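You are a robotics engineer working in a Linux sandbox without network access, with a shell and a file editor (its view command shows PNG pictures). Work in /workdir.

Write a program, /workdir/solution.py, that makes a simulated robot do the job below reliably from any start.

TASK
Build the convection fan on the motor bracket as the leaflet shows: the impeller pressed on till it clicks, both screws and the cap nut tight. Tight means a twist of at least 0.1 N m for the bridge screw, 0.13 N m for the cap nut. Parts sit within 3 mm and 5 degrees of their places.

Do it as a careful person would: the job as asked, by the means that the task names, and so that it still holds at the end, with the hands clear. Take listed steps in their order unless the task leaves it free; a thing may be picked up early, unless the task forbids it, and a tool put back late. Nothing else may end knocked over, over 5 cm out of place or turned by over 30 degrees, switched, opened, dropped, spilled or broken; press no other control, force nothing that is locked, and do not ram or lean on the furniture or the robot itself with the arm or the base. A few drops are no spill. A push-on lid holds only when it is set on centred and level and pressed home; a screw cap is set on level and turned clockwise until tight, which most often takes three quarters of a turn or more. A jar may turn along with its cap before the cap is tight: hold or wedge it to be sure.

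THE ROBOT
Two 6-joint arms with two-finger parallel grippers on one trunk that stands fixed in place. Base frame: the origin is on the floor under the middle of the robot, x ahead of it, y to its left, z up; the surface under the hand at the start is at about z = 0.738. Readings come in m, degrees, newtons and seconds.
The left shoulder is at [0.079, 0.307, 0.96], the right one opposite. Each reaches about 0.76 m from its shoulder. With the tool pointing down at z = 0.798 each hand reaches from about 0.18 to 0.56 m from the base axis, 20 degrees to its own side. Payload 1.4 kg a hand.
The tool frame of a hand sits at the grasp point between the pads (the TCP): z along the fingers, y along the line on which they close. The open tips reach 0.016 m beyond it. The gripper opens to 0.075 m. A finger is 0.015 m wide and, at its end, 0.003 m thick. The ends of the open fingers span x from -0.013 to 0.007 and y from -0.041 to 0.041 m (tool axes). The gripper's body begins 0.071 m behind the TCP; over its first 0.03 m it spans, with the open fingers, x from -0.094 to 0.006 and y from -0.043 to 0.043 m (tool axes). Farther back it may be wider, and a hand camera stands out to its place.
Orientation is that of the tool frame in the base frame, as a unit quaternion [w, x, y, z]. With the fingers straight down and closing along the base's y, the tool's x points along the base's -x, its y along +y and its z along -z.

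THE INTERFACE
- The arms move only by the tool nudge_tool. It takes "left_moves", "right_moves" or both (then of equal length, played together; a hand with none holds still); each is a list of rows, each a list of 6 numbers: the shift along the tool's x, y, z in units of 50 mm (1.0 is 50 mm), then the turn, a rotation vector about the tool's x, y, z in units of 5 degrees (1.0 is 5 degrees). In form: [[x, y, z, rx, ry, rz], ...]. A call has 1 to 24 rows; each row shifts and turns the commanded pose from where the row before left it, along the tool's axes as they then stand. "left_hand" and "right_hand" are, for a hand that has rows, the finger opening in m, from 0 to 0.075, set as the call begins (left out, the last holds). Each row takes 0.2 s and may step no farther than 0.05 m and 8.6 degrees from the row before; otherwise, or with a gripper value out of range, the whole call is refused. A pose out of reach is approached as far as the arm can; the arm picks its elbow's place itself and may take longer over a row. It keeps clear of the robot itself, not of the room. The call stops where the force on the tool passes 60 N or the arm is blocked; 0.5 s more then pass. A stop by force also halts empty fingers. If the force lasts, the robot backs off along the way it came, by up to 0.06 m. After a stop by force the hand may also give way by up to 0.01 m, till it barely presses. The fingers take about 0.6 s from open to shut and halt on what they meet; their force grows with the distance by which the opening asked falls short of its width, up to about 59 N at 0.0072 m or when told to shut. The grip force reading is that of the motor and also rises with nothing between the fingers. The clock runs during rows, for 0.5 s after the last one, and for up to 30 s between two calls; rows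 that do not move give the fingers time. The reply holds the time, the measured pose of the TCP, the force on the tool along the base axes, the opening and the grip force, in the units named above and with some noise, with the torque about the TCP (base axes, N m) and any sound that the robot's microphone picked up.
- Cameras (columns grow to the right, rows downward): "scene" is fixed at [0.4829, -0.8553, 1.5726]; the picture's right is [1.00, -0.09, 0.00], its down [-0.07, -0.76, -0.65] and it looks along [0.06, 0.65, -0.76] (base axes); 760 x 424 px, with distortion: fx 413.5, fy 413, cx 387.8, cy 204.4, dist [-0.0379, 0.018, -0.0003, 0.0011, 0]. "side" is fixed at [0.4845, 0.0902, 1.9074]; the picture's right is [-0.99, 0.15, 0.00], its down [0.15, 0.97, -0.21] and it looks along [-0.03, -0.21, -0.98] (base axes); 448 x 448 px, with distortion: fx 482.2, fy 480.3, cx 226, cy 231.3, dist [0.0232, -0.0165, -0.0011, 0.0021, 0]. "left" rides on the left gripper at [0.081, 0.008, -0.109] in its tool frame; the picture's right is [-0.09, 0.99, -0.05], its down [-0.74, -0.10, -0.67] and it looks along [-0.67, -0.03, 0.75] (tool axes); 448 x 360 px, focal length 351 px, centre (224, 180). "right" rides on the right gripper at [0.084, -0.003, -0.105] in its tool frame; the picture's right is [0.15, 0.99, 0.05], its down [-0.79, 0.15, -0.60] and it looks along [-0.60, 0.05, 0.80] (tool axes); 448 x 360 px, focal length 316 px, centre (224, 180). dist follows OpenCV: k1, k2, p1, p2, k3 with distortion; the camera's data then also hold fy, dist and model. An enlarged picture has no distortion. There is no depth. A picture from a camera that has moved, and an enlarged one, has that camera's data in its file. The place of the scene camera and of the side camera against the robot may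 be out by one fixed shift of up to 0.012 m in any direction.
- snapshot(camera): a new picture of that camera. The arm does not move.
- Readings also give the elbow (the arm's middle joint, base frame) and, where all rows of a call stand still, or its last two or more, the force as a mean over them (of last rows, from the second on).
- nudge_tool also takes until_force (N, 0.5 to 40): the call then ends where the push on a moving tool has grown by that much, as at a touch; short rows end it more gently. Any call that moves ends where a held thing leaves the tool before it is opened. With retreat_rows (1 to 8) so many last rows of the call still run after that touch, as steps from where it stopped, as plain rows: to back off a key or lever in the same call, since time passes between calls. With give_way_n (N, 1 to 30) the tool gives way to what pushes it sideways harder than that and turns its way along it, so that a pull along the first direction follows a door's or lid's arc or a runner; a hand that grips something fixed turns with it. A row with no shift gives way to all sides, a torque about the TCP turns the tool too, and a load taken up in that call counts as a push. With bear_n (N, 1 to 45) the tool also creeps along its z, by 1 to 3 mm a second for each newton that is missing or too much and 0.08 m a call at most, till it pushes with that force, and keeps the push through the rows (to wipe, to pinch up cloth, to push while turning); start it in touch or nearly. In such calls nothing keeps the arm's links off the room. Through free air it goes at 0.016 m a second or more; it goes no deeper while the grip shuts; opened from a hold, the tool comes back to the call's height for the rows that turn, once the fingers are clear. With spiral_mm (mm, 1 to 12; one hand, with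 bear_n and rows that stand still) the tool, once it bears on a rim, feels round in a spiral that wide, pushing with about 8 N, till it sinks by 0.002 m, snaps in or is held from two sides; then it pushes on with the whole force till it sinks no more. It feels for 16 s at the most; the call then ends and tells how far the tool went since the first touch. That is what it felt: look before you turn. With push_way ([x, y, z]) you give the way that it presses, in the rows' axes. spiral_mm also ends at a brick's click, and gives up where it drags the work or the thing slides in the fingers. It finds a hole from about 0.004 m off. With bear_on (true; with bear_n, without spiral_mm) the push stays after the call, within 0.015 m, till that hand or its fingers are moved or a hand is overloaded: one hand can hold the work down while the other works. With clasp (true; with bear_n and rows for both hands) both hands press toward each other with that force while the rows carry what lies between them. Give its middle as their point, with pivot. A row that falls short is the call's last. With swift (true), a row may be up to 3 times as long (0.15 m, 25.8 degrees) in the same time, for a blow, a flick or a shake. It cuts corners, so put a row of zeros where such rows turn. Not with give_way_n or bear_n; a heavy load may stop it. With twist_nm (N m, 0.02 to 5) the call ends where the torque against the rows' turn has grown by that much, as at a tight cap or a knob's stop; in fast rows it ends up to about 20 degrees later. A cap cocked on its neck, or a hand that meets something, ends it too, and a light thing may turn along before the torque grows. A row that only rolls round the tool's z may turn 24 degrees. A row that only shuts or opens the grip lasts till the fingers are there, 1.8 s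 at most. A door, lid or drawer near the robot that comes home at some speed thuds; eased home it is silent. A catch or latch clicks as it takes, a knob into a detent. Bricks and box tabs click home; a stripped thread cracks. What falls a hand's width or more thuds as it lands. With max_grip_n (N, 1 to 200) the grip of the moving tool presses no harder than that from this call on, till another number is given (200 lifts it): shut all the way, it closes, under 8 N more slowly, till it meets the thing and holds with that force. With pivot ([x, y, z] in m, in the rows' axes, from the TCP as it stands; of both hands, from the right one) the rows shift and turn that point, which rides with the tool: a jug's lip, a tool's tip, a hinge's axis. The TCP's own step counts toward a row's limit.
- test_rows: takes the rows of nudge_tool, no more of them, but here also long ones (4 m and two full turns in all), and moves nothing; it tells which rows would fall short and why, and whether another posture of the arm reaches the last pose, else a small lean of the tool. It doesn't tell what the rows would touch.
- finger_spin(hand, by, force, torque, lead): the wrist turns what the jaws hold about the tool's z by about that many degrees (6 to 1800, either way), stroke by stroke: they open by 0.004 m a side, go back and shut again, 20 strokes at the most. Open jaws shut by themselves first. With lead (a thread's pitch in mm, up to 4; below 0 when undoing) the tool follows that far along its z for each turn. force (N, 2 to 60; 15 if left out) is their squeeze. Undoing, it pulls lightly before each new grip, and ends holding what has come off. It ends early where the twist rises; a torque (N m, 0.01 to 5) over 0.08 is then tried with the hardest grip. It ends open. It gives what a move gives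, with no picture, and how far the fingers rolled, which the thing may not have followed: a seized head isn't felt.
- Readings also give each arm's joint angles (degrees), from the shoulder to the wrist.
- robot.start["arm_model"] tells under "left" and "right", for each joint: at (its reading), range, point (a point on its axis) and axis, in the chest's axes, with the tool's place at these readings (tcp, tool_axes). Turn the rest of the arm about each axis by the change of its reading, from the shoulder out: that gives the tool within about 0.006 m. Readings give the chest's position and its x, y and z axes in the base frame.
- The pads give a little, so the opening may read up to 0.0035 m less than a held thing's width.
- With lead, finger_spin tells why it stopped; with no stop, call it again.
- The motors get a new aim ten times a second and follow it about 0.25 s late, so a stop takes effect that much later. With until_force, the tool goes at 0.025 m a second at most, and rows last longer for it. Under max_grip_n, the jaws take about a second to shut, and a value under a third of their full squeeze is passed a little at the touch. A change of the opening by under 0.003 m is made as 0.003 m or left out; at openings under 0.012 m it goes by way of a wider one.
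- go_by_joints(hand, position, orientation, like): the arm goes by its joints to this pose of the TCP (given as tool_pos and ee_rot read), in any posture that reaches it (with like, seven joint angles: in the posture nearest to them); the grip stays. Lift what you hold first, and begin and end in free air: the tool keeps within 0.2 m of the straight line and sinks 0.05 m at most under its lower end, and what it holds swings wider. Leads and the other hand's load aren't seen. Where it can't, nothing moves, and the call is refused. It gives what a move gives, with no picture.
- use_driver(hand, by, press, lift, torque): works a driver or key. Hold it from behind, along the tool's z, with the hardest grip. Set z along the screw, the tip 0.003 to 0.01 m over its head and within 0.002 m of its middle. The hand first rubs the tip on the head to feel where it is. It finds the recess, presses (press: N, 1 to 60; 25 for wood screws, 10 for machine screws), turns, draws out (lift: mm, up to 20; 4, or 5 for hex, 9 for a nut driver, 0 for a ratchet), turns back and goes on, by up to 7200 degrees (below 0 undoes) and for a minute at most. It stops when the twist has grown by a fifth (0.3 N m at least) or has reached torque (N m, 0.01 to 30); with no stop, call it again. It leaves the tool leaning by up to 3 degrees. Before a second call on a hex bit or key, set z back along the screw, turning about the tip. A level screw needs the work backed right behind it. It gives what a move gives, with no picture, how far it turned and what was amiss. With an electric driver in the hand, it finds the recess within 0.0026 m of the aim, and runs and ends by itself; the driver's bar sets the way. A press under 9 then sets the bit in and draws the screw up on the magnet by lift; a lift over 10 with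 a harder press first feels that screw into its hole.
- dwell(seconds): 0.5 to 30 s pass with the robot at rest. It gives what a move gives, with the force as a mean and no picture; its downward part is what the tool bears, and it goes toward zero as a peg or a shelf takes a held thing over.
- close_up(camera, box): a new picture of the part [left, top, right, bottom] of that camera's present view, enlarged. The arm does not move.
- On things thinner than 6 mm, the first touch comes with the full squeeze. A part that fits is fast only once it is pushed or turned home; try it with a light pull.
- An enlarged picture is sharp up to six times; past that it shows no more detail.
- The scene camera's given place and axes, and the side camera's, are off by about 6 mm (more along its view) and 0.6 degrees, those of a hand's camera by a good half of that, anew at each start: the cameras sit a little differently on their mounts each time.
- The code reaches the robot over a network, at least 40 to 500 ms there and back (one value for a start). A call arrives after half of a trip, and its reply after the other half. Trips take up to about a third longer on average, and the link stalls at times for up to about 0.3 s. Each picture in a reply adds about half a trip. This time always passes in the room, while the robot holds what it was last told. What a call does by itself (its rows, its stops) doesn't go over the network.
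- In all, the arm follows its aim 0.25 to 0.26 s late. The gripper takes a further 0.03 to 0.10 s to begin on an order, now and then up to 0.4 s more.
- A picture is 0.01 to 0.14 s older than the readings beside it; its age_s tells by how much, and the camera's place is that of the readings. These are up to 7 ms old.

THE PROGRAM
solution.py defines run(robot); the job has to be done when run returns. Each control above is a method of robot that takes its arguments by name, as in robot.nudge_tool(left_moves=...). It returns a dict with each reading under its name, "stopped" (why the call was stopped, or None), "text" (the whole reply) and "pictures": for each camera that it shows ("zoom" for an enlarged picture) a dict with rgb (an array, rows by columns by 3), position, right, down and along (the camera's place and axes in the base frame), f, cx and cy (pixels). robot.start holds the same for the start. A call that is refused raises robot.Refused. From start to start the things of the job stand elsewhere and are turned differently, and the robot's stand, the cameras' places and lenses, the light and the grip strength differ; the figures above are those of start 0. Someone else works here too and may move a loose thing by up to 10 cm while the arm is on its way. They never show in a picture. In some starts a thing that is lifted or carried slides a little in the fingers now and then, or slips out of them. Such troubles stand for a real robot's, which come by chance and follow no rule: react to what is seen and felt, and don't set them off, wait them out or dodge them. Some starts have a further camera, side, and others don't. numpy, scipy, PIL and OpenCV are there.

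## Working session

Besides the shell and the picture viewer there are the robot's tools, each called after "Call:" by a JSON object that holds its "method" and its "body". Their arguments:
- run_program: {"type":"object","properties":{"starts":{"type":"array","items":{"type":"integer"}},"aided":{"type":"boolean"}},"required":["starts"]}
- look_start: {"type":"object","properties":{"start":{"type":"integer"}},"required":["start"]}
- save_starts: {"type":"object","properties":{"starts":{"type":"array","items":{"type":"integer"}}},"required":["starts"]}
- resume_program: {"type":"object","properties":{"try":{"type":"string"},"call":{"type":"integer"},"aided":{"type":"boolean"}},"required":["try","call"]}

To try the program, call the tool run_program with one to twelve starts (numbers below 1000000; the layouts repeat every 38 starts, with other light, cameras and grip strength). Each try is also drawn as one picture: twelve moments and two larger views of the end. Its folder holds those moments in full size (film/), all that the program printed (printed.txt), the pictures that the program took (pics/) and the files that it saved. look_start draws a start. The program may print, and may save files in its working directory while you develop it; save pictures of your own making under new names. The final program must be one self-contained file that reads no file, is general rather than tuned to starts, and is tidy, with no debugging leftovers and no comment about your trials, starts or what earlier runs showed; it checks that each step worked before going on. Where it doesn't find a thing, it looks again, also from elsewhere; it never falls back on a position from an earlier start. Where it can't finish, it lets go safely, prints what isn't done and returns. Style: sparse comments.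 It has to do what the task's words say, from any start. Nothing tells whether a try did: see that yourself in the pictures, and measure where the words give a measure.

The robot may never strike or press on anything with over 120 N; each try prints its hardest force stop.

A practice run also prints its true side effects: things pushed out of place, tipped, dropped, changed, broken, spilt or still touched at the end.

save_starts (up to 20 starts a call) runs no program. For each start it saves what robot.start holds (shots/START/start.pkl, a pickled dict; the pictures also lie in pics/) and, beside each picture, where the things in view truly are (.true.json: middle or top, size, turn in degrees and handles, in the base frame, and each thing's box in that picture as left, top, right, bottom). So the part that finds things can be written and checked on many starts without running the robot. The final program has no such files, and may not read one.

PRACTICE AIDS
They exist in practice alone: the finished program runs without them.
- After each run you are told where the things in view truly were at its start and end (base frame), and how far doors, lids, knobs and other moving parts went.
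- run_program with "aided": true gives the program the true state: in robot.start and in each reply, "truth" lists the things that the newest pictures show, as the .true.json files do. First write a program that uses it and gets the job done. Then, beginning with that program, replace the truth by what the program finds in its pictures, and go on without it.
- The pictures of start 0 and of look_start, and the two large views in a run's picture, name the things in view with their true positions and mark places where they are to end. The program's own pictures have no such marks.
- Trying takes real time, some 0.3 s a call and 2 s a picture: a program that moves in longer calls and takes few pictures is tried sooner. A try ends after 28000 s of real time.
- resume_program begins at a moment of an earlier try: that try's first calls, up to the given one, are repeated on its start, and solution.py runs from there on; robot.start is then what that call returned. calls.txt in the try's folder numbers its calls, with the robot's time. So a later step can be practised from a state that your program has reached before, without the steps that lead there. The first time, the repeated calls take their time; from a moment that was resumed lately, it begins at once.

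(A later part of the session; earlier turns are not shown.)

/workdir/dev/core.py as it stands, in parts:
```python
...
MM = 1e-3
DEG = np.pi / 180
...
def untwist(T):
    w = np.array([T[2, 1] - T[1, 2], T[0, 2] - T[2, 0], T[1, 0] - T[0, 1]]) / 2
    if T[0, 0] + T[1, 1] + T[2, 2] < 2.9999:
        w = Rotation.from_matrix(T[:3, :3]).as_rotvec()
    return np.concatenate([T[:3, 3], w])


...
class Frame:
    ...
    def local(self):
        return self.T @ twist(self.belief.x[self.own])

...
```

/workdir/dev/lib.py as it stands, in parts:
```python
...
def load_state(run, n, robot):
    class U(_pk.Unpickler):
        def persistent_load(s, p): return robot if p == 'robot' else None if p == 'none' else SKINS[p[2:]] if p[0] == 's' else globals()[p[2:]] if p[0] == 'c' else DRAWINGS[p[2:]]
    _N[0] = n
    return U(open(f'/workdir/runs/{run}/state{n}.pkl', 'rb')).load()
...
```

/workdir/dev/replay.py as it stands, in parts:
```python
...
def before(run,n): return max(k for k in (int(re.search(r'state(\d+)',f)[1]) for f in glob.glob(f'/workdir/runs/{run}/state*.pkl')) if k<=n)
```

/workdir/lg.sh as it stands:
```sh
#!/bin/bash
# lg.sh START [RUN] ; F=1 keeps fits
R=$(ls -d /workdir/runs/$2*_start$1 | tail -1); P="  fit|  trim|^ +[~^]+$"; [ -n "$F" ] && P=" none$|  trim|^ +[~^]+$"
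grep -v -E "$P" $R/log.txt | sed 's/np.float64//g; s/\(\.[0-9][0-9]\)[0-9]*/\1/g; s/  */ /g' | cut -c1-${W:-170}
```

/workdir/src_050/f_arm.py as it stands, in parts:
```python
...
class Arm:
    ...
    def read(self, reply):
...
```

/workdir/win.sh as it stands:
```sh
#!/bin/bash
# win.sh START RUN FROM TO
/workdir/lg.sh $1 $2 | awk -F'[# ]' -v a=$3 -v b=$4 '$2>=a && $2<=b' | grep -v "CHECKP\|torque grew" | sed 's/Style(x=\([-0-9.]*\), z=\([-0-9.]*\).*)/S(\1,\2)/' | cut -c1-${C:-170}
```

```bash
cd /workdir; F=1 ./win.sh 89 050 214 258; cd runs/050_start89; ls f02[1-5]*.jpg f05[12]*.jpg f059*.jpg f119*.jpg
```

```text
#214 fit left stator score 0.64 n 445 share 1.00 strain 5.4 d [-0.03 0.18 0.79] [ 0.41 -0.32 0.06]
#214 fit left stator score 0.64 n 445 share 1.00 strain 6.0 d [-0.02 0.21 0.84] [ 0.44 -0.34 0.03]
#214 site 1.86 [inf, inf] [0.33 0.05] 46.5 left True
#214 PICK bracket [490.34 -19.39 741.49] right tilt 8.0 room 10.00 cost 0.24 S(0,13) q [ 34.52 71.9 -53.07 
#218 fit right bracket score 0.56 n 212 share 0.71 strain 28.4 d [-0.18 -6.15 -2.14] [-0.56 0.05 -0.33]
#218 fit right bracket score 0.76 n 208 share 0.70 strain 2.6 d [-0.15 -8.09 -1.22] [ 0.05 0.08 -0.47]
#218 shifted bracket False
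#218 fit right rotor score 0.14 n 12 share 0.06 strain 1.7 d [-1.24 -0.12 -0.21] [-0. 0.02 -0.04]
#218 fit right disc score 0.27 n 62 share 0.19 strain 6.5 d [-0.56 -2.39 -0.09] [-0.04 0.01 0.01]
#218 fit right bush score 0.39 n 47 share 1.00 strain 6.1 d [-0.11 -2.48 -0.23] [-0.03 -0.01 0.05]
#221 fit right bracket score 0.79 n 217 share 0.75 strain 4.2 d [-1.17 1.56 0.49] [0.01 0.03 0.19]
#221 fit right bracket score 0.80 n 216 share 0.74 strain 1.6 d [-1.18 1.55 0.51] [-0. 0.02 0.2 ]
#221 fit right rotor score 0.60 n 41 share 0.21 strain 44.0 d [ 0.09 -7.04 -0.42] [-0.04 0.06 1.41]
#221 fit right disc score 0.15 n 115 share 0.38 strain 8.8 d [-2.64 -0.56 0.24] [-0.02 0.04 0.02]
#221 fit right bush score 0.33 n 46 share 1.00 strain 5.5 d [ 0.7 -2.23 -0.19] [-0.02 -0.02 0.06]
#223 pick miss [ 0.06 0.89 -0.66]
#224 width 21.4 54.8 [([492, -16, 770], -92.0, 0)]
#225 REPLY nudge_tool stopped in row 3 (right hand): the held thing left the tool; the commanded pose is now the measured one ['stopped in row 3 (right hand): the held th
#227 TROUBLE the right arm was stopped: stopped in row 3 (right hand): the held thing left the tool; the commanded pose is now the measured one []
#230 SEARCH bracket [array([ 0.51, -0.02, 0.81])] False [([492, -16, 770], -92.0, 0)]
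#232 fit right disc score 0.73 n 217 share 1.00 strain 8.3 d [-1.72 -4.51 1.25] [-0.44 0.4 0.04]
#232 cand bracket [503.92 -33.66 741.7 ] 0.87
#233 fit right bracket score 0.83 n 226 share 0.97 strain 8.8 d [-13.88 14.34 1.86] [ 0.4 0.43 -92.58]
#233 confirm right bracket [490.04 -19.32 743.56] 0.83 0.97 226 True 0.00 True
#233 FOUND bracket [489.87 -19.32 773.86] 1.0 None [([492, -16, 770], -92.0, 0)]
#233 site 1.86 [inf, inf] [0.33 0.05] 46.5 left True
#233 PICK bracket [489.87 -19.27 742.86] right tilt 8.0 room 10.00 cost 0.14 S(0,13) q [ 34.17 71.17 -52.1 
#235 fit right bracket score 0.79 n 220 share 0.72 strain 11.5 d [-1.07 -2.49 -2.61] [-0.15 -0.06 -0.26]
#235 fit right bracket score 0.79 n 220 share 0.72 strain 4.9 d [-1.11 -2.7 -2.35] [-0.13 -0.09 -0.28]
#235 fit right rotor score 0.68 n 49 share 0.26 strain 0.4 d [ 0.15 -0.29 0.42] [-0.02 -0. 0.11]
#235 fit right bush score 0.91 n 51 share 1.00 strain 5.3 d [-0.17 -0.63 -0.18] [-0.01 -0.09 0.12]
#238 fit right bracket score 0.79 n 223 share 0.72 strain 1.5 d [ 0.57 -0.72 0.01] [-0.02 -0.08 -0.13]
#238 fit right bracket score 0.79 n 223 share 0.72 strain 0.8 d [ 0.58 -0.72 0.02] [-0.01 -0.09 -0.16]
#238 fit right rotor score 0.67 n 45 share 0.24 strain 4.1 d [-0.03 -0.38 0.58] [-0.01 -0.02 0.28]
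#238 fit right bush score 0.88 n 51 share 1.00 strain 1.7 d [-0.03 -0.19 -0.03] [ 0.01 -0.02 0.03]
#242 pick miss [-0.08 -0.74 -0.41]
#243 width 4.10 55.0 [([498, -13, 770], -98.0, 0)]
#244 TROUBLE the grip on the bracket missed []
#247 site 1.86 [inf, inf] [0.33 0.05] 46.5 left True
#247 PICK bracket [489.69 -19.36 741.72] right tilt 8.0 room 10.00 cost 0.39 S(0,13) q [ 34.77 69.41 -48.22
#249 fit right bracket score 0.27 n 244 share 0.80 strain 7.4 d [ 3.92 -0.61 0.26] [ 0.18 -0.41 -0.43]
#249 fit right bracket score 0.77 n 253 share 0.82 strain 1.9 d [ 6.92 0.54 -0.74] [-0.01 -0.13 -5.16]
#249 shifted bracket False
#249 fit right rotor score 0.59 n 41 share 0.20 strain 1.7 d [ 0.78 -2.35 -0. ] [-0.02 -0.02 -0.22]
#249 fit right disc score 0.64 n 138 share 0.49 strain 1.0 d [ 0.14 -0.69 0.04] [-0. 0.04 0.17]
#249 fit right bush score 0.89 n 41 share 1.00 strain 0.4 d [-0.02 -0. 0.09] [0.06 0.02 0. ]
#252 fit right bracket score 0.78 n 250 share 0.82 strain 0.9 d [ 0.05 -0.53 0.05] [-0.04 -0.06 -0.04]
#252 fit right bracket score 0.77 n 250 share 0.82 strain 0.5 d [ 0.06 -0.6 0.13] [-0.03 -0.08 -0.04]
#252 fit right rotor score 0.70 n 52 share 0.26 strain 0.2 d [ 0.04 -0.07 0.14] [-0. -0.01 0.15]
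#252 fit right disc score 0.66 n 116 share 0.41 strain 0.3 d [-0.01 -0.01 0.09] [ 0.02 0.04 -0. ]
#252 fit right bush score 0.93 n 43 share 1.00 strain 0.1 d [-0.01 -0.01 0.02] [ 0.03 0. -0.02]
#256 pick miss [5.16 2.62 5.37]
#257 width 5.7 54.8 [([496, -13, 770], -97.0, 0)]
#258 TROUBLE the grip on the bracket missed []
f0214.jpg
f0218.jpg
f0221.jpg
f0232.jpg
f0233.jpg
f0235.jpg
f0238.jpg
f0249.jpg
f0252.jpg
f0513.jpg
f0514.jpg
f0517.jpg
f0520.jpg
f0527.jpg
f0591.jpg
f0594.jpg
f1192.jpg
f1199.jpg
```

```bash
cd /workdir; F=1 ./lg.sh 89 050 | grep "fit right other" | cut -c1-120; sed -n 1,94p src/f_arm.py; cat > /tmp/t55.py <<'E'
exec(open('/workdir/dev/replay.py').read()); SAVE_FITS=False
for run in ['050_start89','050_start88','050_start87','050_start94']:
  for n in (200,230,520,1190):
    B=load_state(run,before(run,n),None)
    print(run,n,[ (a.side,(untwist(inv(a.mount)@a.camera.local())/[MM,MM,MM,DEG,DEG,DEG]).round(1).tolist()) for a in B.arms])
E
python3 /tmp/t55.py
```

```text
#170 fit right other score 0.57 n 142 share 0.97 strain 1.1 d [-0.22 -1.57 -1.07] [0.18 0.04 0.14]
#172 fit right other score 0.54 n 142 share 0.97 strain 0.5 d [ 0.02 -0.04 -0.07] [0.03 0.09 0.05]
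#174 fit right other score 0.59 n 142 share 0.97 strain 1.1 d [-0.05 0.03 0.11] [-0.01 0.03 -0.1 ]
#177 fit right other score 0.50 n 142 share 0.97 strain 1.2 d [-0.03 -0.02 -0.09] [ 0.07 -0.04 0.07]
#179 fit right other score 0.57 n 142 share 0.97 strain 0.2 d [-0.02 -0. 0.06] [ 0.01 -0.01 -0. ]
#181 fit right other score 0.54 n 142 share 0.97 strain 0.3 d [-0.01 -0.02 -0.02] [ 0. -0.04 0.04]
#183 fit right other score 0.54 n 142 share 0.97 strain 0.1 d [-0. -0.01 0.01] [ 0.01 -0.01 -0.01]
#185 fit right other score 0.50 n 142 share 0.97 strain 0.1 d [-0. -0. 0.02] [ 0.01 -0. -0. ]
#188 fit right other score 0.49 n 142 share 0.97 strain 0.2 d [ 0.01 -0.01 0.01] [-0.01 0.01 0.01]
#190 fit right other score 0.45 n 142 share 0.97 strain 0.5 d [ 0.02 0.04 -0.03] [ 0.01 -0.01 -0. ]
#192 fit right other score 0.59 n 142 share 0.97 strain 0.2 d [0. 0.01 0.02] [ 0. 0. -0.01]
# ---------------------------------------------------------------- arms

STILL = [0.0] * 6
ROW = np.repeat([0.05, 5 * DEG], 3)
WOBBLE = deviations(0.7, 0.7, 0.15, 0.15)
SAG = np.array([0, 0.4, 0.1, 1.3, 1.4, 0]) * DEG
LASH = np.array([0.13, 0.06, 0.02, 0.04, 0.1, 0.06]) * DEG
RATTLE = np.array([0.08, 0.04, 0.03, 0.04, 0.06, 0.04]) * DEG
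STIFFNESS = np.array([80, 80, 80, 10, 10, 10])
FRICTION = np.array([0.42, 0, 0, 0.72, 0.72, 0.72]) * DEG
LOADED_FRICTION = np.array([0, 1.1, 1.0, 1.2, 1.2, 0]) * DEG
UNEVEN = np.array([0.06, 0.13, 0.18, 0.14, 0.08, 0.08, 0.04, 0.08, 0.1, 0.1, 0.06, 0.06]) * DEG


def camera_pose(picture):
    U, _, V = np.linalg.svd(np.array([picture['right'], picture['down'], picture['along']], float).T)
    return pose(picture['position'], U @ V)


class Drag(Belief):
    """Learns how far the command has to run ahead of each joint, against friction and the weight in the hand."""

    def __init__(self):
        super().__init__()
        self.lasting, self.local, self.weight = self.add(UNEVEN + 0.03 * DEG), self.add(UNEVEN), self.add([0])

    def lead(self, load, lever, way):
        bias, band = (self.x[self.lasting] + self.x[self.local]).reshape(2, 6)
        return bias + way * (band + FRICTION + LOADED_FRICTION * abs(load)) + self.x[self.weight] * lever / STIFFNESS

    def carry(self, weight):
        self.fade(self.weight, 0, (0.45 * weight) ** 2)
        self.x[self.weight] = weight


class Arm:
    """Moves one arm by its joints, makes up for their friction and tells where the tool truly is."""
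    busy, parked, shut, partner = False, False, False, None

    def __init__(self, robot, side, belief):
        self.robot, self.side, self.belief, self.drag = robot, side, belief, Drag()
        self.mirror = 1 if side == 'right' else -1
        model = robot.start['arm_model'][side]
        self.base = np.array(model['point'][0]) * [1, 1, 0] + robot.start['chest position']
        self.q, self.play, self.held, self.hold = self.angles(model['at']), np.zeros(6), None, None
        self.offset = belief.add(np.array([0.5, 0.7, 0.6, 3, 2.5, 2.5]) * DEG)
        self.sag = belief.add(np.array([0, 0.3, 0.4, 0.5, 0.8, 0.1]) * DEG)
        self.stand = belief.add(deviations(14, 12, 0.8, 0.1))
        self.wobble, self.rattle = belief.add(WOBBLE), belief.add(RATTLE)
        trimmed = pose(self.base + [0.35, 0, -0.08], hand_axes(0))
        self.settle(inverse(trimmed, self.base))
        belief.learn(lambda: (self.pose() - trimmed)[:3, 3], self.slots(), np.eye(3) / (2.5 * MM) ** 2)
        self.read(robot.start)
        self.aim, self.heard = forward(self.q, self.base), ''
        tool = pose(robot.start[side + '_tool_pos'], (np.array(model['tool_axes']) @ robot.start['chest axes']).T)
        lens = robot.start['pictures'][side]
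        self.mount, self.field = twist(untwist(inv(tool) @ camera_pose(lens))), np.array([lens['cx'], lens['cy']]) / lens['f']
        self.camera = Frame(belief, self, self.mount, deviations(2.5, 3, 0.4, 0.4))
        eye = self.mount[:3, 3] / MM
        cube = apply(pose(eye, self.mount[:3, :3]), list(itertools.product((-12, 12), (-12, 12), (-24, 0))))
        boom = [(x, eye[1] + y, eye[2] + z) for x in (-20, eye[0]) for y in (-8, 8) for z in (-16, -3)]
        self.hulls = HAND_HULLS + [Hull(cube), Hull(boom)]
        self.corners = np.vstack([hull.corners for hull in self.hulls])

    def angles(self, j):
        return np.array([self.mirror * j[0], j[1], j[3] - 90, j[4], self.mirror * (j[5] - 90), self.mirror * j[6]]) * DEG

    def read(self, reply):
        self.reply = reply
        q = self.angles(reply[self.side + '_joint angles'])
        T = forward(q, self.base)
        R = Rotation.from_quat(np.roll(reply[self.side + '_ee_rot'], -1)).as_matrix()
        miss = untwist(pose(reply[self.side + '_tool_pos'] - T[:3, 3], R @ T[:3, :3].T))
        weight = np.array([17, 17, 17, 1, 1, 1])
        J = jacobian(q, self.base) * weight[:, None]
        self.settle(q + solve(J.T @ J + np.eye(6), J.T @ (miss * weight)))
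        self.width, self.torque = reply[self.side + '_grip_width'], reply[self.side + '_wrist_torque'][2]

    def settle(self, q):
        step, self.q = q - self.q, q
        self.play = np.clip(self.play + np.where(abs(step) > 0.1 * DEG, step / (0.1 * DEG), 0), -1, 1)
        self.load = self.loads(q)[0]
        keep = np.exp(-abs(step).max() / (40 * DEG))
        self.belief.fade(self.wobble, keep, np.diag(WOBBLE ** 2) * (1 - keep ** 2))
        self.drag.fade(self.drag.local, keep, np.diag(UNEVEN ** 2) * (1 - keep ** 2))
        self.shake(np.exp(-abs(step).max() / (3 * DEG)))

    def shake(self, keep=0.0, size=1.0):
        self.belief.fade(self.rattle, keep, np.diag((size * RATTLE) ** 2) * (1 - keep ** 2))

    def loads(self, q):
        """How heavily gravity loads each joint, and the joints' levers to the fingertips."""
        places, axes, T = chain(q, self.base)
        arms = apply(T, [(-0.04, 0, -0.12), (0, 0, 0.012)])[:, None] - places
050_start89 200 [('left', [3.0, -0.3, 0.1, -0.0, -0.0, 0.1]), ('right', [2.8, -1.0, -0.5, -0.5, -0.5, -0.1])]
050_start89 230 [('left', [3.0, -0.4, 0.1, -0.0, -0.0, 0.1]), ('right', [2.8, -1.0, -0.5, -0.5, -0.5, -0.1])]
050_start89 520 [('left', [2.8, -0.5, 0.0, -0.1, 0.0, 0.1]), ('right', [2.2, -0.8, -0.2, -0.4, -0.4, -0.2])]
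050_start89 1190 [('left', [2.8, -0.6, -0.0, -0.1, 0.1, 0.1]), ('right', [1.9, -0.9, 0.4, -0.4, -0.3, -0.3])]
050_start88 200 [('left', [-0.2, 3.9, -1.7, 0.2, -0.4, 0.4]), ('right', [2.9, 0.9, 0.4, 0.1, 0.2, -0.1])]
050_start88 230 [('left', [-0.2, 3.9, -1.7, 0.2, -0.4, 0.4]), ('right', [2.9, 0.9, 0.4, 0.1, 0.2, -0.1])]
050_start88 520 [('left', [-0.5, 3.8, -1.8, 0.1, -0.3, 0.4]), ('right', [3.0, 0.9, 0.4, 0.1, 0.1, -0.1])]
050_start88 1190 [('left', [-0.7, 3.7, -1.8, 0.1, -0.3, 0.4]), ('right', [3.1, 0.9, 0.4, 0.1, 0.1, -0.1])]
050_start87 200 [('left', [-3.0, 5.7, -0.1, 0.2, -0.4, 0.3]), ('right', [0.2, -0.7, 5.3, 0.5, 0.4, -0.2])]
050_start87 230 [('left', [-3.0, 5.7, -0.1, 0.2, -0.4, 0.3]), ('right', [0.2, -0.7, 5.3, 0.5, 0.4, -0.2])]
050_start87 520 [('left', [-3.2, 5.7, -0.1, 0.2, -0.3, 0.2]), ('right', [0.3, -0.7, 5.3, 0.5, 0.4, -0.2])]
050_start87 1190 [('left', [-3.3, 5.7, -0.0, 0.2, -0.3, 0.2]), ('right', [0.6, -0.8, 5.3, 0.5, 0.3, -0.2])]Traceback (most recent call last):
  File "/tmp/t55.py", line 4, in <module>
    B=load_state(run,before(run,n),None)
                     ~~~~~~^^^^^^^
  File "<string>", line 26, in before
ValueError: max() iterable argument is empty
```

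```bash
cd /workdir; for d in runs/04[489]_start* runs/050_start*; do echo -n "${d##*start}: "; for s in left right; do grep "fit $s other" $d/log.txt | head -11 | awk '{s+=$6;n++} END{printf "%.2f ", s/n}'; done; echo -n "; "; done; python3 - <<'E'
import cv2,numpy as np
ims=[cv2.resize(cv2.imread(f'/workdir/runs/050_start89/f{n:04d}.jpg'),None,fx=1.7,fy=1.7,interpolation=cv2.INTER_CUBIC) for n in (174,192)]
cv2.imwrite('/workdir/pics/m.png',np.hstack(ims))
E
```

```text
40: 0.93 0.88 ; 41: 0.96 0.94 ; 42: 0.96 0.96 ; 43: 0.94 0.93 ; 44: 0.95 0.89 ; 45: 0.96 0.87 ; 46: 0.97 0.92 ; 54: 0.94 0.81 ; 58: 0.95 0.92 ; 62: 0.93 0.94 ; 66: 0.95 0.91 ; 69: 0.92 0.90 ; 47: 0.96 0.95 ; 50: 0.91 0.94 ; 51: 0.91 0.98 ; 53: 0.93 0.93 ; 55: 0.97 0.96 ; 56: 0.97 0.96 ; 57: 0.94 0.90 ; 59: 0.97 0.93 ; 60: 0.94 0.94 ; 61: 0.96 0.97 ; 63: 0.94 0.90 ; 64: 0.92 0.94 ; 65: 0.95 0.92 ; 67: 0.89 0.90 ; 68: 0.95 0.97 ; 76: 0.94 0.89 ; 77: 0.96 0.95 ; 78: 0.97 0.95 ; 79: 0.96 0.96 ; 80: 0.91 0.89 ; 81: 0.94 0.92 ; 82: 0.95 0.95 ; 83: 0.97 0.97 ; 84: 0.88 0.94 ; 85: 0.98 0.90 ; 86: 0.96 0.95 ; 87: 0.93 0.90 ; 88: 0.90 0.95 ; 89: 0.95 0.53 ; 90: 0.97 0.90 ; 91: 0.96 0.94 ; 92: 0.93 0.92 ; 93: 0.86 0.95 ; 94: 0.96 0.95 ; 95: 0.97 0.91 ; 96: 0.97 0.97 ; 
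```

View /workdir/pics/m.png

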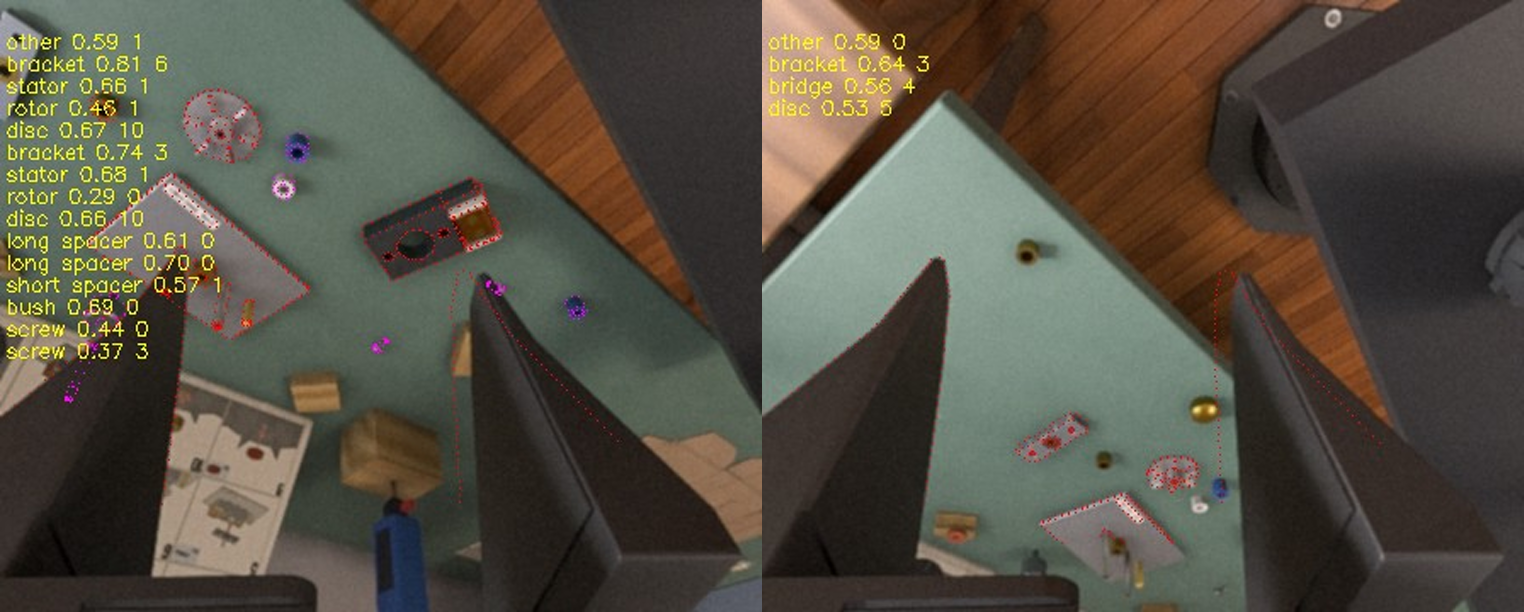

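```bash
cd /workdir; sed -n 104,205p src/d_vision.py; cat src/e_belief.py | sed -n 1,94p
```

```text
            if piece.size:
                total[y0 - y + n:y0 - y + n + piece.shape[0], x0 - x + n:x0 - x + n + piece.shape[1]] += piece
        return np.stack(np.meshgrid(*[np.arange(-n, n + 1) * shrink] * 2), -1), total / len(u)


def outline(shapes, T, gap):
    """Points and directions of the edges that a camera sees of shapes at pose T in its frame."""
    eye = inv(T)[:3, 3]
    edges = [shape.edges(eye, gap) for shape in shapes]
    points, ways = np.vstack([e[0] for e in edges]), np.vstack([e[1] for e in edges])
    keep = ~covered(shapes, eye, points, -0.03 * MM)
    return points[keep], ways[keep]


def covered(shapes, eye, points, margin):
    hidden = np.zeros(len(points), bool)
    for shape in shapes:
        if shape.solid:
            hidden |= shape.hides(eye, points, margin)
    return hidden


def pixel_rates(view, T, points, normals):
    """How the pixels move along their normals with a twist of the thing."""
    p = apply(T, points)
    pull = np.column_stack([normals, -(normals * p[:, :2]).sum(1) / p[:, 2]]) * (view.f / p[:, 2:]) @ T[:3, :3]
    return np.hstack([pull, np.cross(points, pull)])


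class Fit:
    """The pose in a camera's frame at which a drawing best matches the picture's edges, near an expected pose."""

    def __init__(self, view, shapes, T, expected, spread_, hidden, reaches):
        self.T, self.expected, self.score, self.count = T, expected, 0.0, 0
        stiff = inv(spread_ + np.eye(6) * 1e-12)
        for k, reach in enumerate(reaches):
            scale = view.f / T[2, 3]
            if k % 3 == 0:
                points, ways = outline(shapes, T, 4 / scale)
                keep = view.inside(view.pixels(apply(T, points))) & ~hidden(apply(T, points))
                points, ways, self.share = points[keep], ways[keep], keep.mean()
                if len(points) < 10:
                    return
            u, normals = view.project(T, points, ways)
            miss, clear = view.nearest_edges(u, normals, reach)
            rates, home, x = pixel_rates(view, T, points, normals), untwist(inv(T) @ expected), np.zeros(6)
            noise = np.hypot(0.3, 0.07 * MM * scale)
            width = max(reach / 4, 1.3 * noise)
            ray = np.append(points.mean(0) - inv(T)[:3, 3], np.zeros(3)) * 0.12 * MM * scale / norm(u.std(0))
            left = miss
            for _ in range(4):
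                weight = clear / (1 + (left / width) ** 2) ** 1.5 / noise ** 2 / (1.5 + len(u) / 80)
                info, pull = rates.T @ (rates * weight[:, None]), rates.T @ (weight * miss)
                sizing = np.outer(ray, ray) / (1 + ray @ info @ ray)  # a small error of size looks like one of distance
                self.info, self.pull = info - info @ sizing @ info, pull - info @ sizing @ pull
                x = solve(self.info + stiff, self.pull + stiff @ home)
                left = miss - rates @ (x + sizing @ (pull - info @ x))
            T = T @ twist(x)
        self.T, self.pull, self.count = T, self.pull - self.info @ x, len(u)
        self.score = np.mean(clear * (abs(left) < 0.5 + 1.2 * noise))
        self.strain, self.moved = (home - x) @ stiff @ (home - x), norm((T - expected) @ [*points.mean(0), 1])

    def good(self, least):
        ample = self.count > (50 if self.score > 0.85 else 70) or self.count > 24 and (self.share > 0.45 or self.moved < 2.5 * MM)
        return self.score > least and self.strain < 40 and ample


def leads(view, shapes, home, spread_, hidden):
    """Poses near a guessed one at which the outline fits roughly, with their scores and the grain of the search."""
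    points, ways = outline(shapes, home, 4 * home[2, 3] / view.f)
    middle = points.mean(0)
    ray = middle - inv(home)[:3, 3]
    rates = np.vstack([pixel_rates(view, home, np.tile(middle, (2, 1)), np.eye(2)), np.append(ray, np.cross(middle, ray)) / (ray @ ray)])
    blur = rates @ spread_ @ rates.T + np.diag([1, 1, 1e-8])
    reach, u = min(3.5 * np.sqrt(np.linalg.eigvalsh(blur[:2, :2])[1]), 200), view.pixels(apply(home, points))
    keep = view.inside(u, -reach / 3) & ~hidden(apply(home, points))
    if keep.sum() < 10:
        return
    size, swell = np.ptp(u[keep], axis=0).max(), inv(blur)[2, 2] ** -0.5
    shrink = int(np.clip(size / 70, 1, max(1, min(reach / 8, 3))))
    for farther in (0, -1.3, 1.3) if size * swell > 3.5 else (0,):
        T = home @ twist(spread_ @ rates.T @ solve(blur, [0, 0, farther * swell]))
        shifts, score = view.slide(*view.project(T, points[keep], ways[keep]), reach, shrink)
        score -= 0.004 * (((shifts @ inv(blur[:2, :2])) * shifts).sum(-1) + farther ** 2)
        peaks = score >= cv2.dilate(score, np.ones((5, 5), np.uint8))
        for k in np.argsort(-score[peaks])[:2]:
            yield score[peaks][k], T @ twist(spread_ @ rates[:2].T @ solve(blur[:2, :2], shifts[peaks][k])), shrink


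def match(view, shapes, guesses, hidden):
    """Searches round each guessed pose, as far as its spread allows, and gives the best Fit or None."""
    starts = sorted(((*lead, guess) for guess in guesses for lead in leads(view, shapes, *guess, hidden)),
                    key=lambda start: -start[0])
    fits = [Fit(view, shapes, T, *guess, hidden, (3 + 2 * shrink, 2 + 2 * shrink, 3 + shrink, 4, 3, 3))
            for score, T, shrink, guess in starts[:min(2 + len(starts) // 6, 6)] if score > 0.7 * starts[0][0]]
    return max((fit for fit in fits if fit.count), key=lambda fit: fit.score - 0.003 * fit.strain, default=None)


# ---------------------------------------------------------------- what is known

class Belief:
    """One Kalman filter over the errors of the arms, the cameras and the places of the things."""

    def __init__(self):
        self.x, self.P = np.zeros(0), np.zeros((0, 0))

    def add(self, deviations):
        slots = list(range(len(self.x), len(self.x) + len(deviations)))
        self.x, self.P = np.pad(self.x, (0, len(slots))), np.pad(self.P, (0, len(slots)))
        self.P[slots, slots] = np.square(deviations)
        return slots

    def fade(self, slots, keep, noise):
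        self.x[slots] *= keep
        self.P[slots] *= keep
        self.P[:, slots] *= keep
        self.P[np.ix_(slots, slots)] += noise

    def slopes(self, quantity, slots):
        value, H = quantity(), []
        for slot in slots:
            self.x[slot] += 1e-6
            H.append((quantity() - value) / 1e-6)
            self.x[slot] -= 1e-6
        return value, np.array(H).T

    def relation(self, a, b):
        """The pose of frame b in frame a, and its covariance."""
        T, slots = inv(a.pose()) @ b.pose(), sorted(set(a.slots()) ^ set(b.slots()))
        H = self.slopes(lambda: untwist(inv(a.pose() @ T) @ b.pose()), slots)[1]
        return T, H @ self.P[np.ix_(slots, slots)] @ H.T

    def learn(self, quantity, slots, info, pull=0.0):
        """Takes in that the quantity is about zero, with that information matrix."""
        before = self.x.copy()
        for _ in range(2):
            value, H = self.slopes(quantity, slots)
            PH = self.P[:, slots] @ H.T
            gain = PH @ inv(np.eye(len(value)) + info @ H @ PH[slots])
            self.x = before + gain @ (pull - info @ (value + H @ (before - self.x)[slots]))
        self.P -= gain @ info @ PH.T
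        self.P = (self.P + self.P.T) / 2


def deviations(across, up, tilt, turn):
    return np.array([across * MM, across * MM, up * MM, tilt * DEG, tilt * DEG, turn * DEG])


class Frame:
    """A pose, known with some error, against a parent frame."""

    def __init__(self, belief, parent, T, errors):
        self.belief, self.parent, self.T, self.own = belief, parent, T, belief.add(errors)

    def fix(self, parent, T):
        self.parent, self.T = parent, inv(parent.pose()) @ T
        self.belief.fade(self.own, 0, 0)

    def doubt(self, errors, axes=np.eye(3), pivot=np.zeros(3)):
        """The covariance of errors along axes of the base frame and about a point of this one."""
        M = np.kron(np.eye(2), self.pose()[:3, :3].T @ axes)
        M[:3, 3:] = np.cross(pivot, M[3:, 3:].T).T
        return M @ np.diag(np.square(errors)) @ M.T

    def loosen(self, doubt):
        self.T = self.local()
        self.belief.x[self.own] = 0
        self.belief.fade(self.own, 1, doubt)

    def local(self):
        return self.T @ twist(self.belief.x[self.own])

    def pose(self):
        return self.local() if self.parent is None else self.parent.pose() @ self.local()

    def place(self, point=(0, 0, 0)):
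        return apply(self.pose(), point)

    def slots(self):
        return self.own + ([] if self.parent is None else self.parent.slots())


class Thing(Frame):
    def __init__(self, kind, *placing):
        super().__init__(*placing)
        self.kind, self.shapes, self.skin, self.weight = kind, DRAWINGS[kind], SKINS[kind], WEIGHTS.get(kind, 0)
        self.middle = (self.skin.min(0) + self.skin.max(0)) / 2
        self.size = norm(self.skin - self.middle, axis=1).max()

    def points(self):
        return apply(self.pose(), self.skin)
```

```bash
cd /workdir && ls && cat src/g_world.py
```

```text
__pycache__
build.sh
det.sh
dev
ed.py
final.py
lg.sh
mont.py
pics
runs
shots
show.py
sim.sh
sm.sh
solution.py
src
src_038
src_039
src_040
src_041
src_044
src_048
src_049
src_050
start0
strip.py
win.sh
# ---------------------------------------------------------------- the bench

CELL, CORNER = 4 * MM, np.array([0.16, -0.8])


def cells(points):
    return ((points[..., :2] - CORNER) / CELL).round().clip(0, [199, 399]).astype(np.int32)


def probes(kind, eye):
    """Some points of a part that show their tone to an eye in the part's frame, and those tones."""
    shapes, points, tones = DRAWINGS[kind], [], []
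    for shape in shapes:
        if shape.solid and shape.tone:
            skin = shape.skin(2 * MM)
            inner = skin - np.clip(0.25 * (skin - skin.mean(0)), -3 * MM, 3 * MM)
            keep = ~covered(shapes, eye, skin, -0.03 * MM)
            for hole in shapes:
                if isinstance(hole, Round) and not hole.solid and hole.radius > 8 * MM and kind != 'rotor':
                    keep &= norm(skin - hole.centre - UP * hole.high, axis=1) > hole.radius
            points += list(inner[keep])
            tones += [shape.tone] * keep.sum()
    chosen = np.random.default_rng(0).permutation(len(points))[:48]
    return np.array(points)[chosen], np.array(tones)[chosen]


def tone_share(view, tones, points, names):
    """The share of points, along the last but one axis, that show their tone."""
    u = view.pixels(apply(inv(view.frame.pose()), points))
    x, y = np.moveaxis(u.round().clip(0, view.size - 1).astype(int), -1, 0)
    names = np.broadcast_to(names, x.shape[-1])
    return sum(tones[name][y[..., names == name], x[..., names == name]].sum(-1) for name in set(names)) / len(names)


def colour(view, kind, T, lax=True):
    """How much of a part at T in a camera's frame shows the part's tones."""
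    points, names = probes(kind, inv(T)[:3, 3])
    return tone_share(view, view.tones(lax), apply(view.frame.pose() @ T, points), names)


class Bench:
    """The cameras, the arms and the things, and the ways to measure where they are."""

    def __init__(self, robot):
        self.robot, self.belief, self.things = robot, Belief(), []
        self.top = Frame(self.belief, None, pose(UP * 0.738), deviations(0, 8, 0.05, 0))
        self.arms = [Arm(robot, side, self.belief) for side in ('left', 'right')]
        self.arms[1].partner, self.arms[0].partner = self.arms
        self.lenses = robot.start['pictures']
        self.cameras = {arm.side: arm.camera for arm in self.arms}
        self.clutter = np.array(list(itertools.product(np.arange(0.5, 0.8, 0.01), np.arange(-0.7, 0.7, 0.01), [0.98])))
        self.shore, self.failed, self.eyes, self.greens = None, [], [], {name: [] for name in self.lenses}
        self.fixed = [name for name in self.lenses if name not in self.cameras]
        for name in self.fixed:
            self.cameras[name] = Frame(self.belief, None, camera_pose(self.lenses[name]), deviations(8, 11, 0.6, 0.6))

    def level(self):
        return self.top.place()[2]

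    def inland(self, points):
        """How far points are from the edge of the bench."""
        x, y = np.moveaxis(cells(points), -1, 0)
        return self.shore[y, x]

    def add(self, kind, T, errors, support=None):
        support = support or self.top
        thing = Thing(kind, self.belief, support, inv(support.pose()) @ T, np.zeros(6))
        thing.loosen(thing.doubt(errors, pivot=thing.middle * [1, 1, thing.kind == 'screw']))
        self.things.append(thing)
        return thing

    def forget(self, thing):
        self.things.remove(thing)
        if thing.own[-1] == len(self.belief.x) - 1:
            self.belief.x, self.belief.P = self.belief.x[:-6], self.belief.P[:-6, :-6]

    def shoot(self, camera, box=None):
        if box is None:
            picture = self.robot.snapshot(camera=camera)['pictures'][camera]
        else:
            picture = self.robot.close_up(camera=camera, box=[int(round(b)) for b in box])['pictures']['zoom']
        for arm in self.arms:
            if arm.side == camera:
                axes = (camera_pose(picture) @ inv(arm.mount))[:3, :3]
                arm.q = inverse(pose(picture['position'] - axes @ arm.mount[:3, 3], axes), arm.base)
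        return View(picture, self.cameras[camera], self.greens[camera])

    def zoom(self, camera, point, radius):
        """An enlarged picture of a ball round the point, or None if that is out of sight."""
        lens = self.lenses[camera]
        size, p = np.array(np.shape(lens['rgb'])[1::-1]), apply(inv(self.cameras[camera].pose()), point)
        u = p[:2] / max(p[2], 1e-3)
        u = u * (1 + lens.get('dist', [0])[0] * min(u @ u, 1)) * lens['f'] + [lens['cx'], lens['cy']]
        span = radius / max(p[2], 1e-3) * lens['f']
        if p[2] < 0.03 or (abs(u - size / 2) > size / 2 + 0.7 * span).any():
            return None
        half = size / 2 * np.clip(2 * span / size.min(), 1 / 6, 1)
        if half[0] > 0.45 * size[0]:
            return self.shoot(camera)
        u = np.clip(u, half, size - half)
        return self.shoot(camera, np.concatenate([u - half, u + half]))

    def hider(self, view, *ignored):
        """A test for whether points in the camera's frame are hidden by the hands or by other things."""
        C = view.frame.pose()
        others = [(thing, inv(thing.pose()) @ C) for thing in self.things if thing not in ignored]

        def hidden(points):
            out = np.zeros(len(points), bool)
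            rays = points / norm(points, axis=1)[:, None]
            for thing, T in others:
                middle = apply(inv(T), thing.middle)
                if (middle @ middle - (rays @ middle) ** 2).min() < (thing.size + 2 * MM) ** 2:
                    out |= covered(thing.shapes, T[:3, 3], apply(T, points - rays * 0.8 * MM), 0.3 * MM)
            for arm in self.arms:
                out |= arm.hides(C[:3, 3], apply(C, points), arm.camera is view.frame)
            return out
        return hidden

    def take(self, view, frame, fit):
        slots = sorted(set(view.frame.slots()) ^ set(frame.slots()))
        self.belief.learn(lambda: untwist(inv(view.frame.pose() @ fit.T) @ frame.pose()), slots, fit.info, fit.pull)

    def compare(self, view, thing, doubt=0, turn=0, riders=()):
        T, spread_ = self.belief.relation(view.frame, thing)
        if T[2, 3] < 0.03:
            return None
        guesses = []
        for M in thing.turns(turn):
            R = np.kron(np.eye(2), M[:3, :3])
            guesses.append((T @ M, R.T @ spread_ @ R + doubt))
        shapes = [Placed(shape, rider.local()) for rider in riders for shape in rider.shapes
                  if rider.kind in KEYED or isinstance(shape, Round)]
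        return match(view, thing.shapes + shapes, guesses, self.hider(view, thing, *riders))

    def mistaken(self, view, thing, T):
        """Whether what has the outline of a small loose part at T in a camera's frame is something else."""
        middle = apply(view.frame.pose() @ T, thing.middle)
        return thing.parent is self.top and thing.kind in (*RINGS, 'washer', 'nut') and (colour(view, thing.kind, T) < 0.15 or any(
            norm(other.place(other.middle) - middle) < 6 * MM for other in self.things if other is not thing))

    def measure(self, view, thing, doubt=None, least=0.45, turn=0, astray=None, riders=()):
        """Looks for a thing at its expected place, or shifted and turned, and learns from it. Tells if it is there.

        An arm that is named as astray may be farther off than usual, too. Riders count as parts of the thing."""
        if view is None:
            return False
        fit = self.compare(view, thing, riders=riders)
        if doubt is not None and (fit is None or fit.score < 0.8 or fit.strain > 20):
            kept = self.belief.P.copy()
            if astray:
                self.belief.fade(astray.wobble, 1, np.diag(3 * WOBBLE) ** 2)
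            shifted = self.compare(view, thing, doubt, turn, riders)
            better = shifted and shifted.good(least) and not (fit and fit.good(shifted.score - 0.07) and fit.strain < 25)
            if better and not self.mistaken(view, thing, shifted.T):
                say('shifted', thing.kind, bool(astray))
                thing.loosen(doubt)
                thing.T, fit = inv(thing.parent.pose()) @ view.frame.pose() @ shifted.expected, shifted
            else:
                self.belief.P = kept
        if fit and fit.good(least):
            self.take(view, thing, fit)
            return True
        return False

    def measure_fingers(self, arm, view):
        guess = self.belief.relation(view.frame, arm)
        fit = match(view, finger_lines(arm.width), [guess], lambda points: np.zeros(len(points), bool))
        if fit and fit.score > 0.5:
            self.take(view, arm, fit)
```

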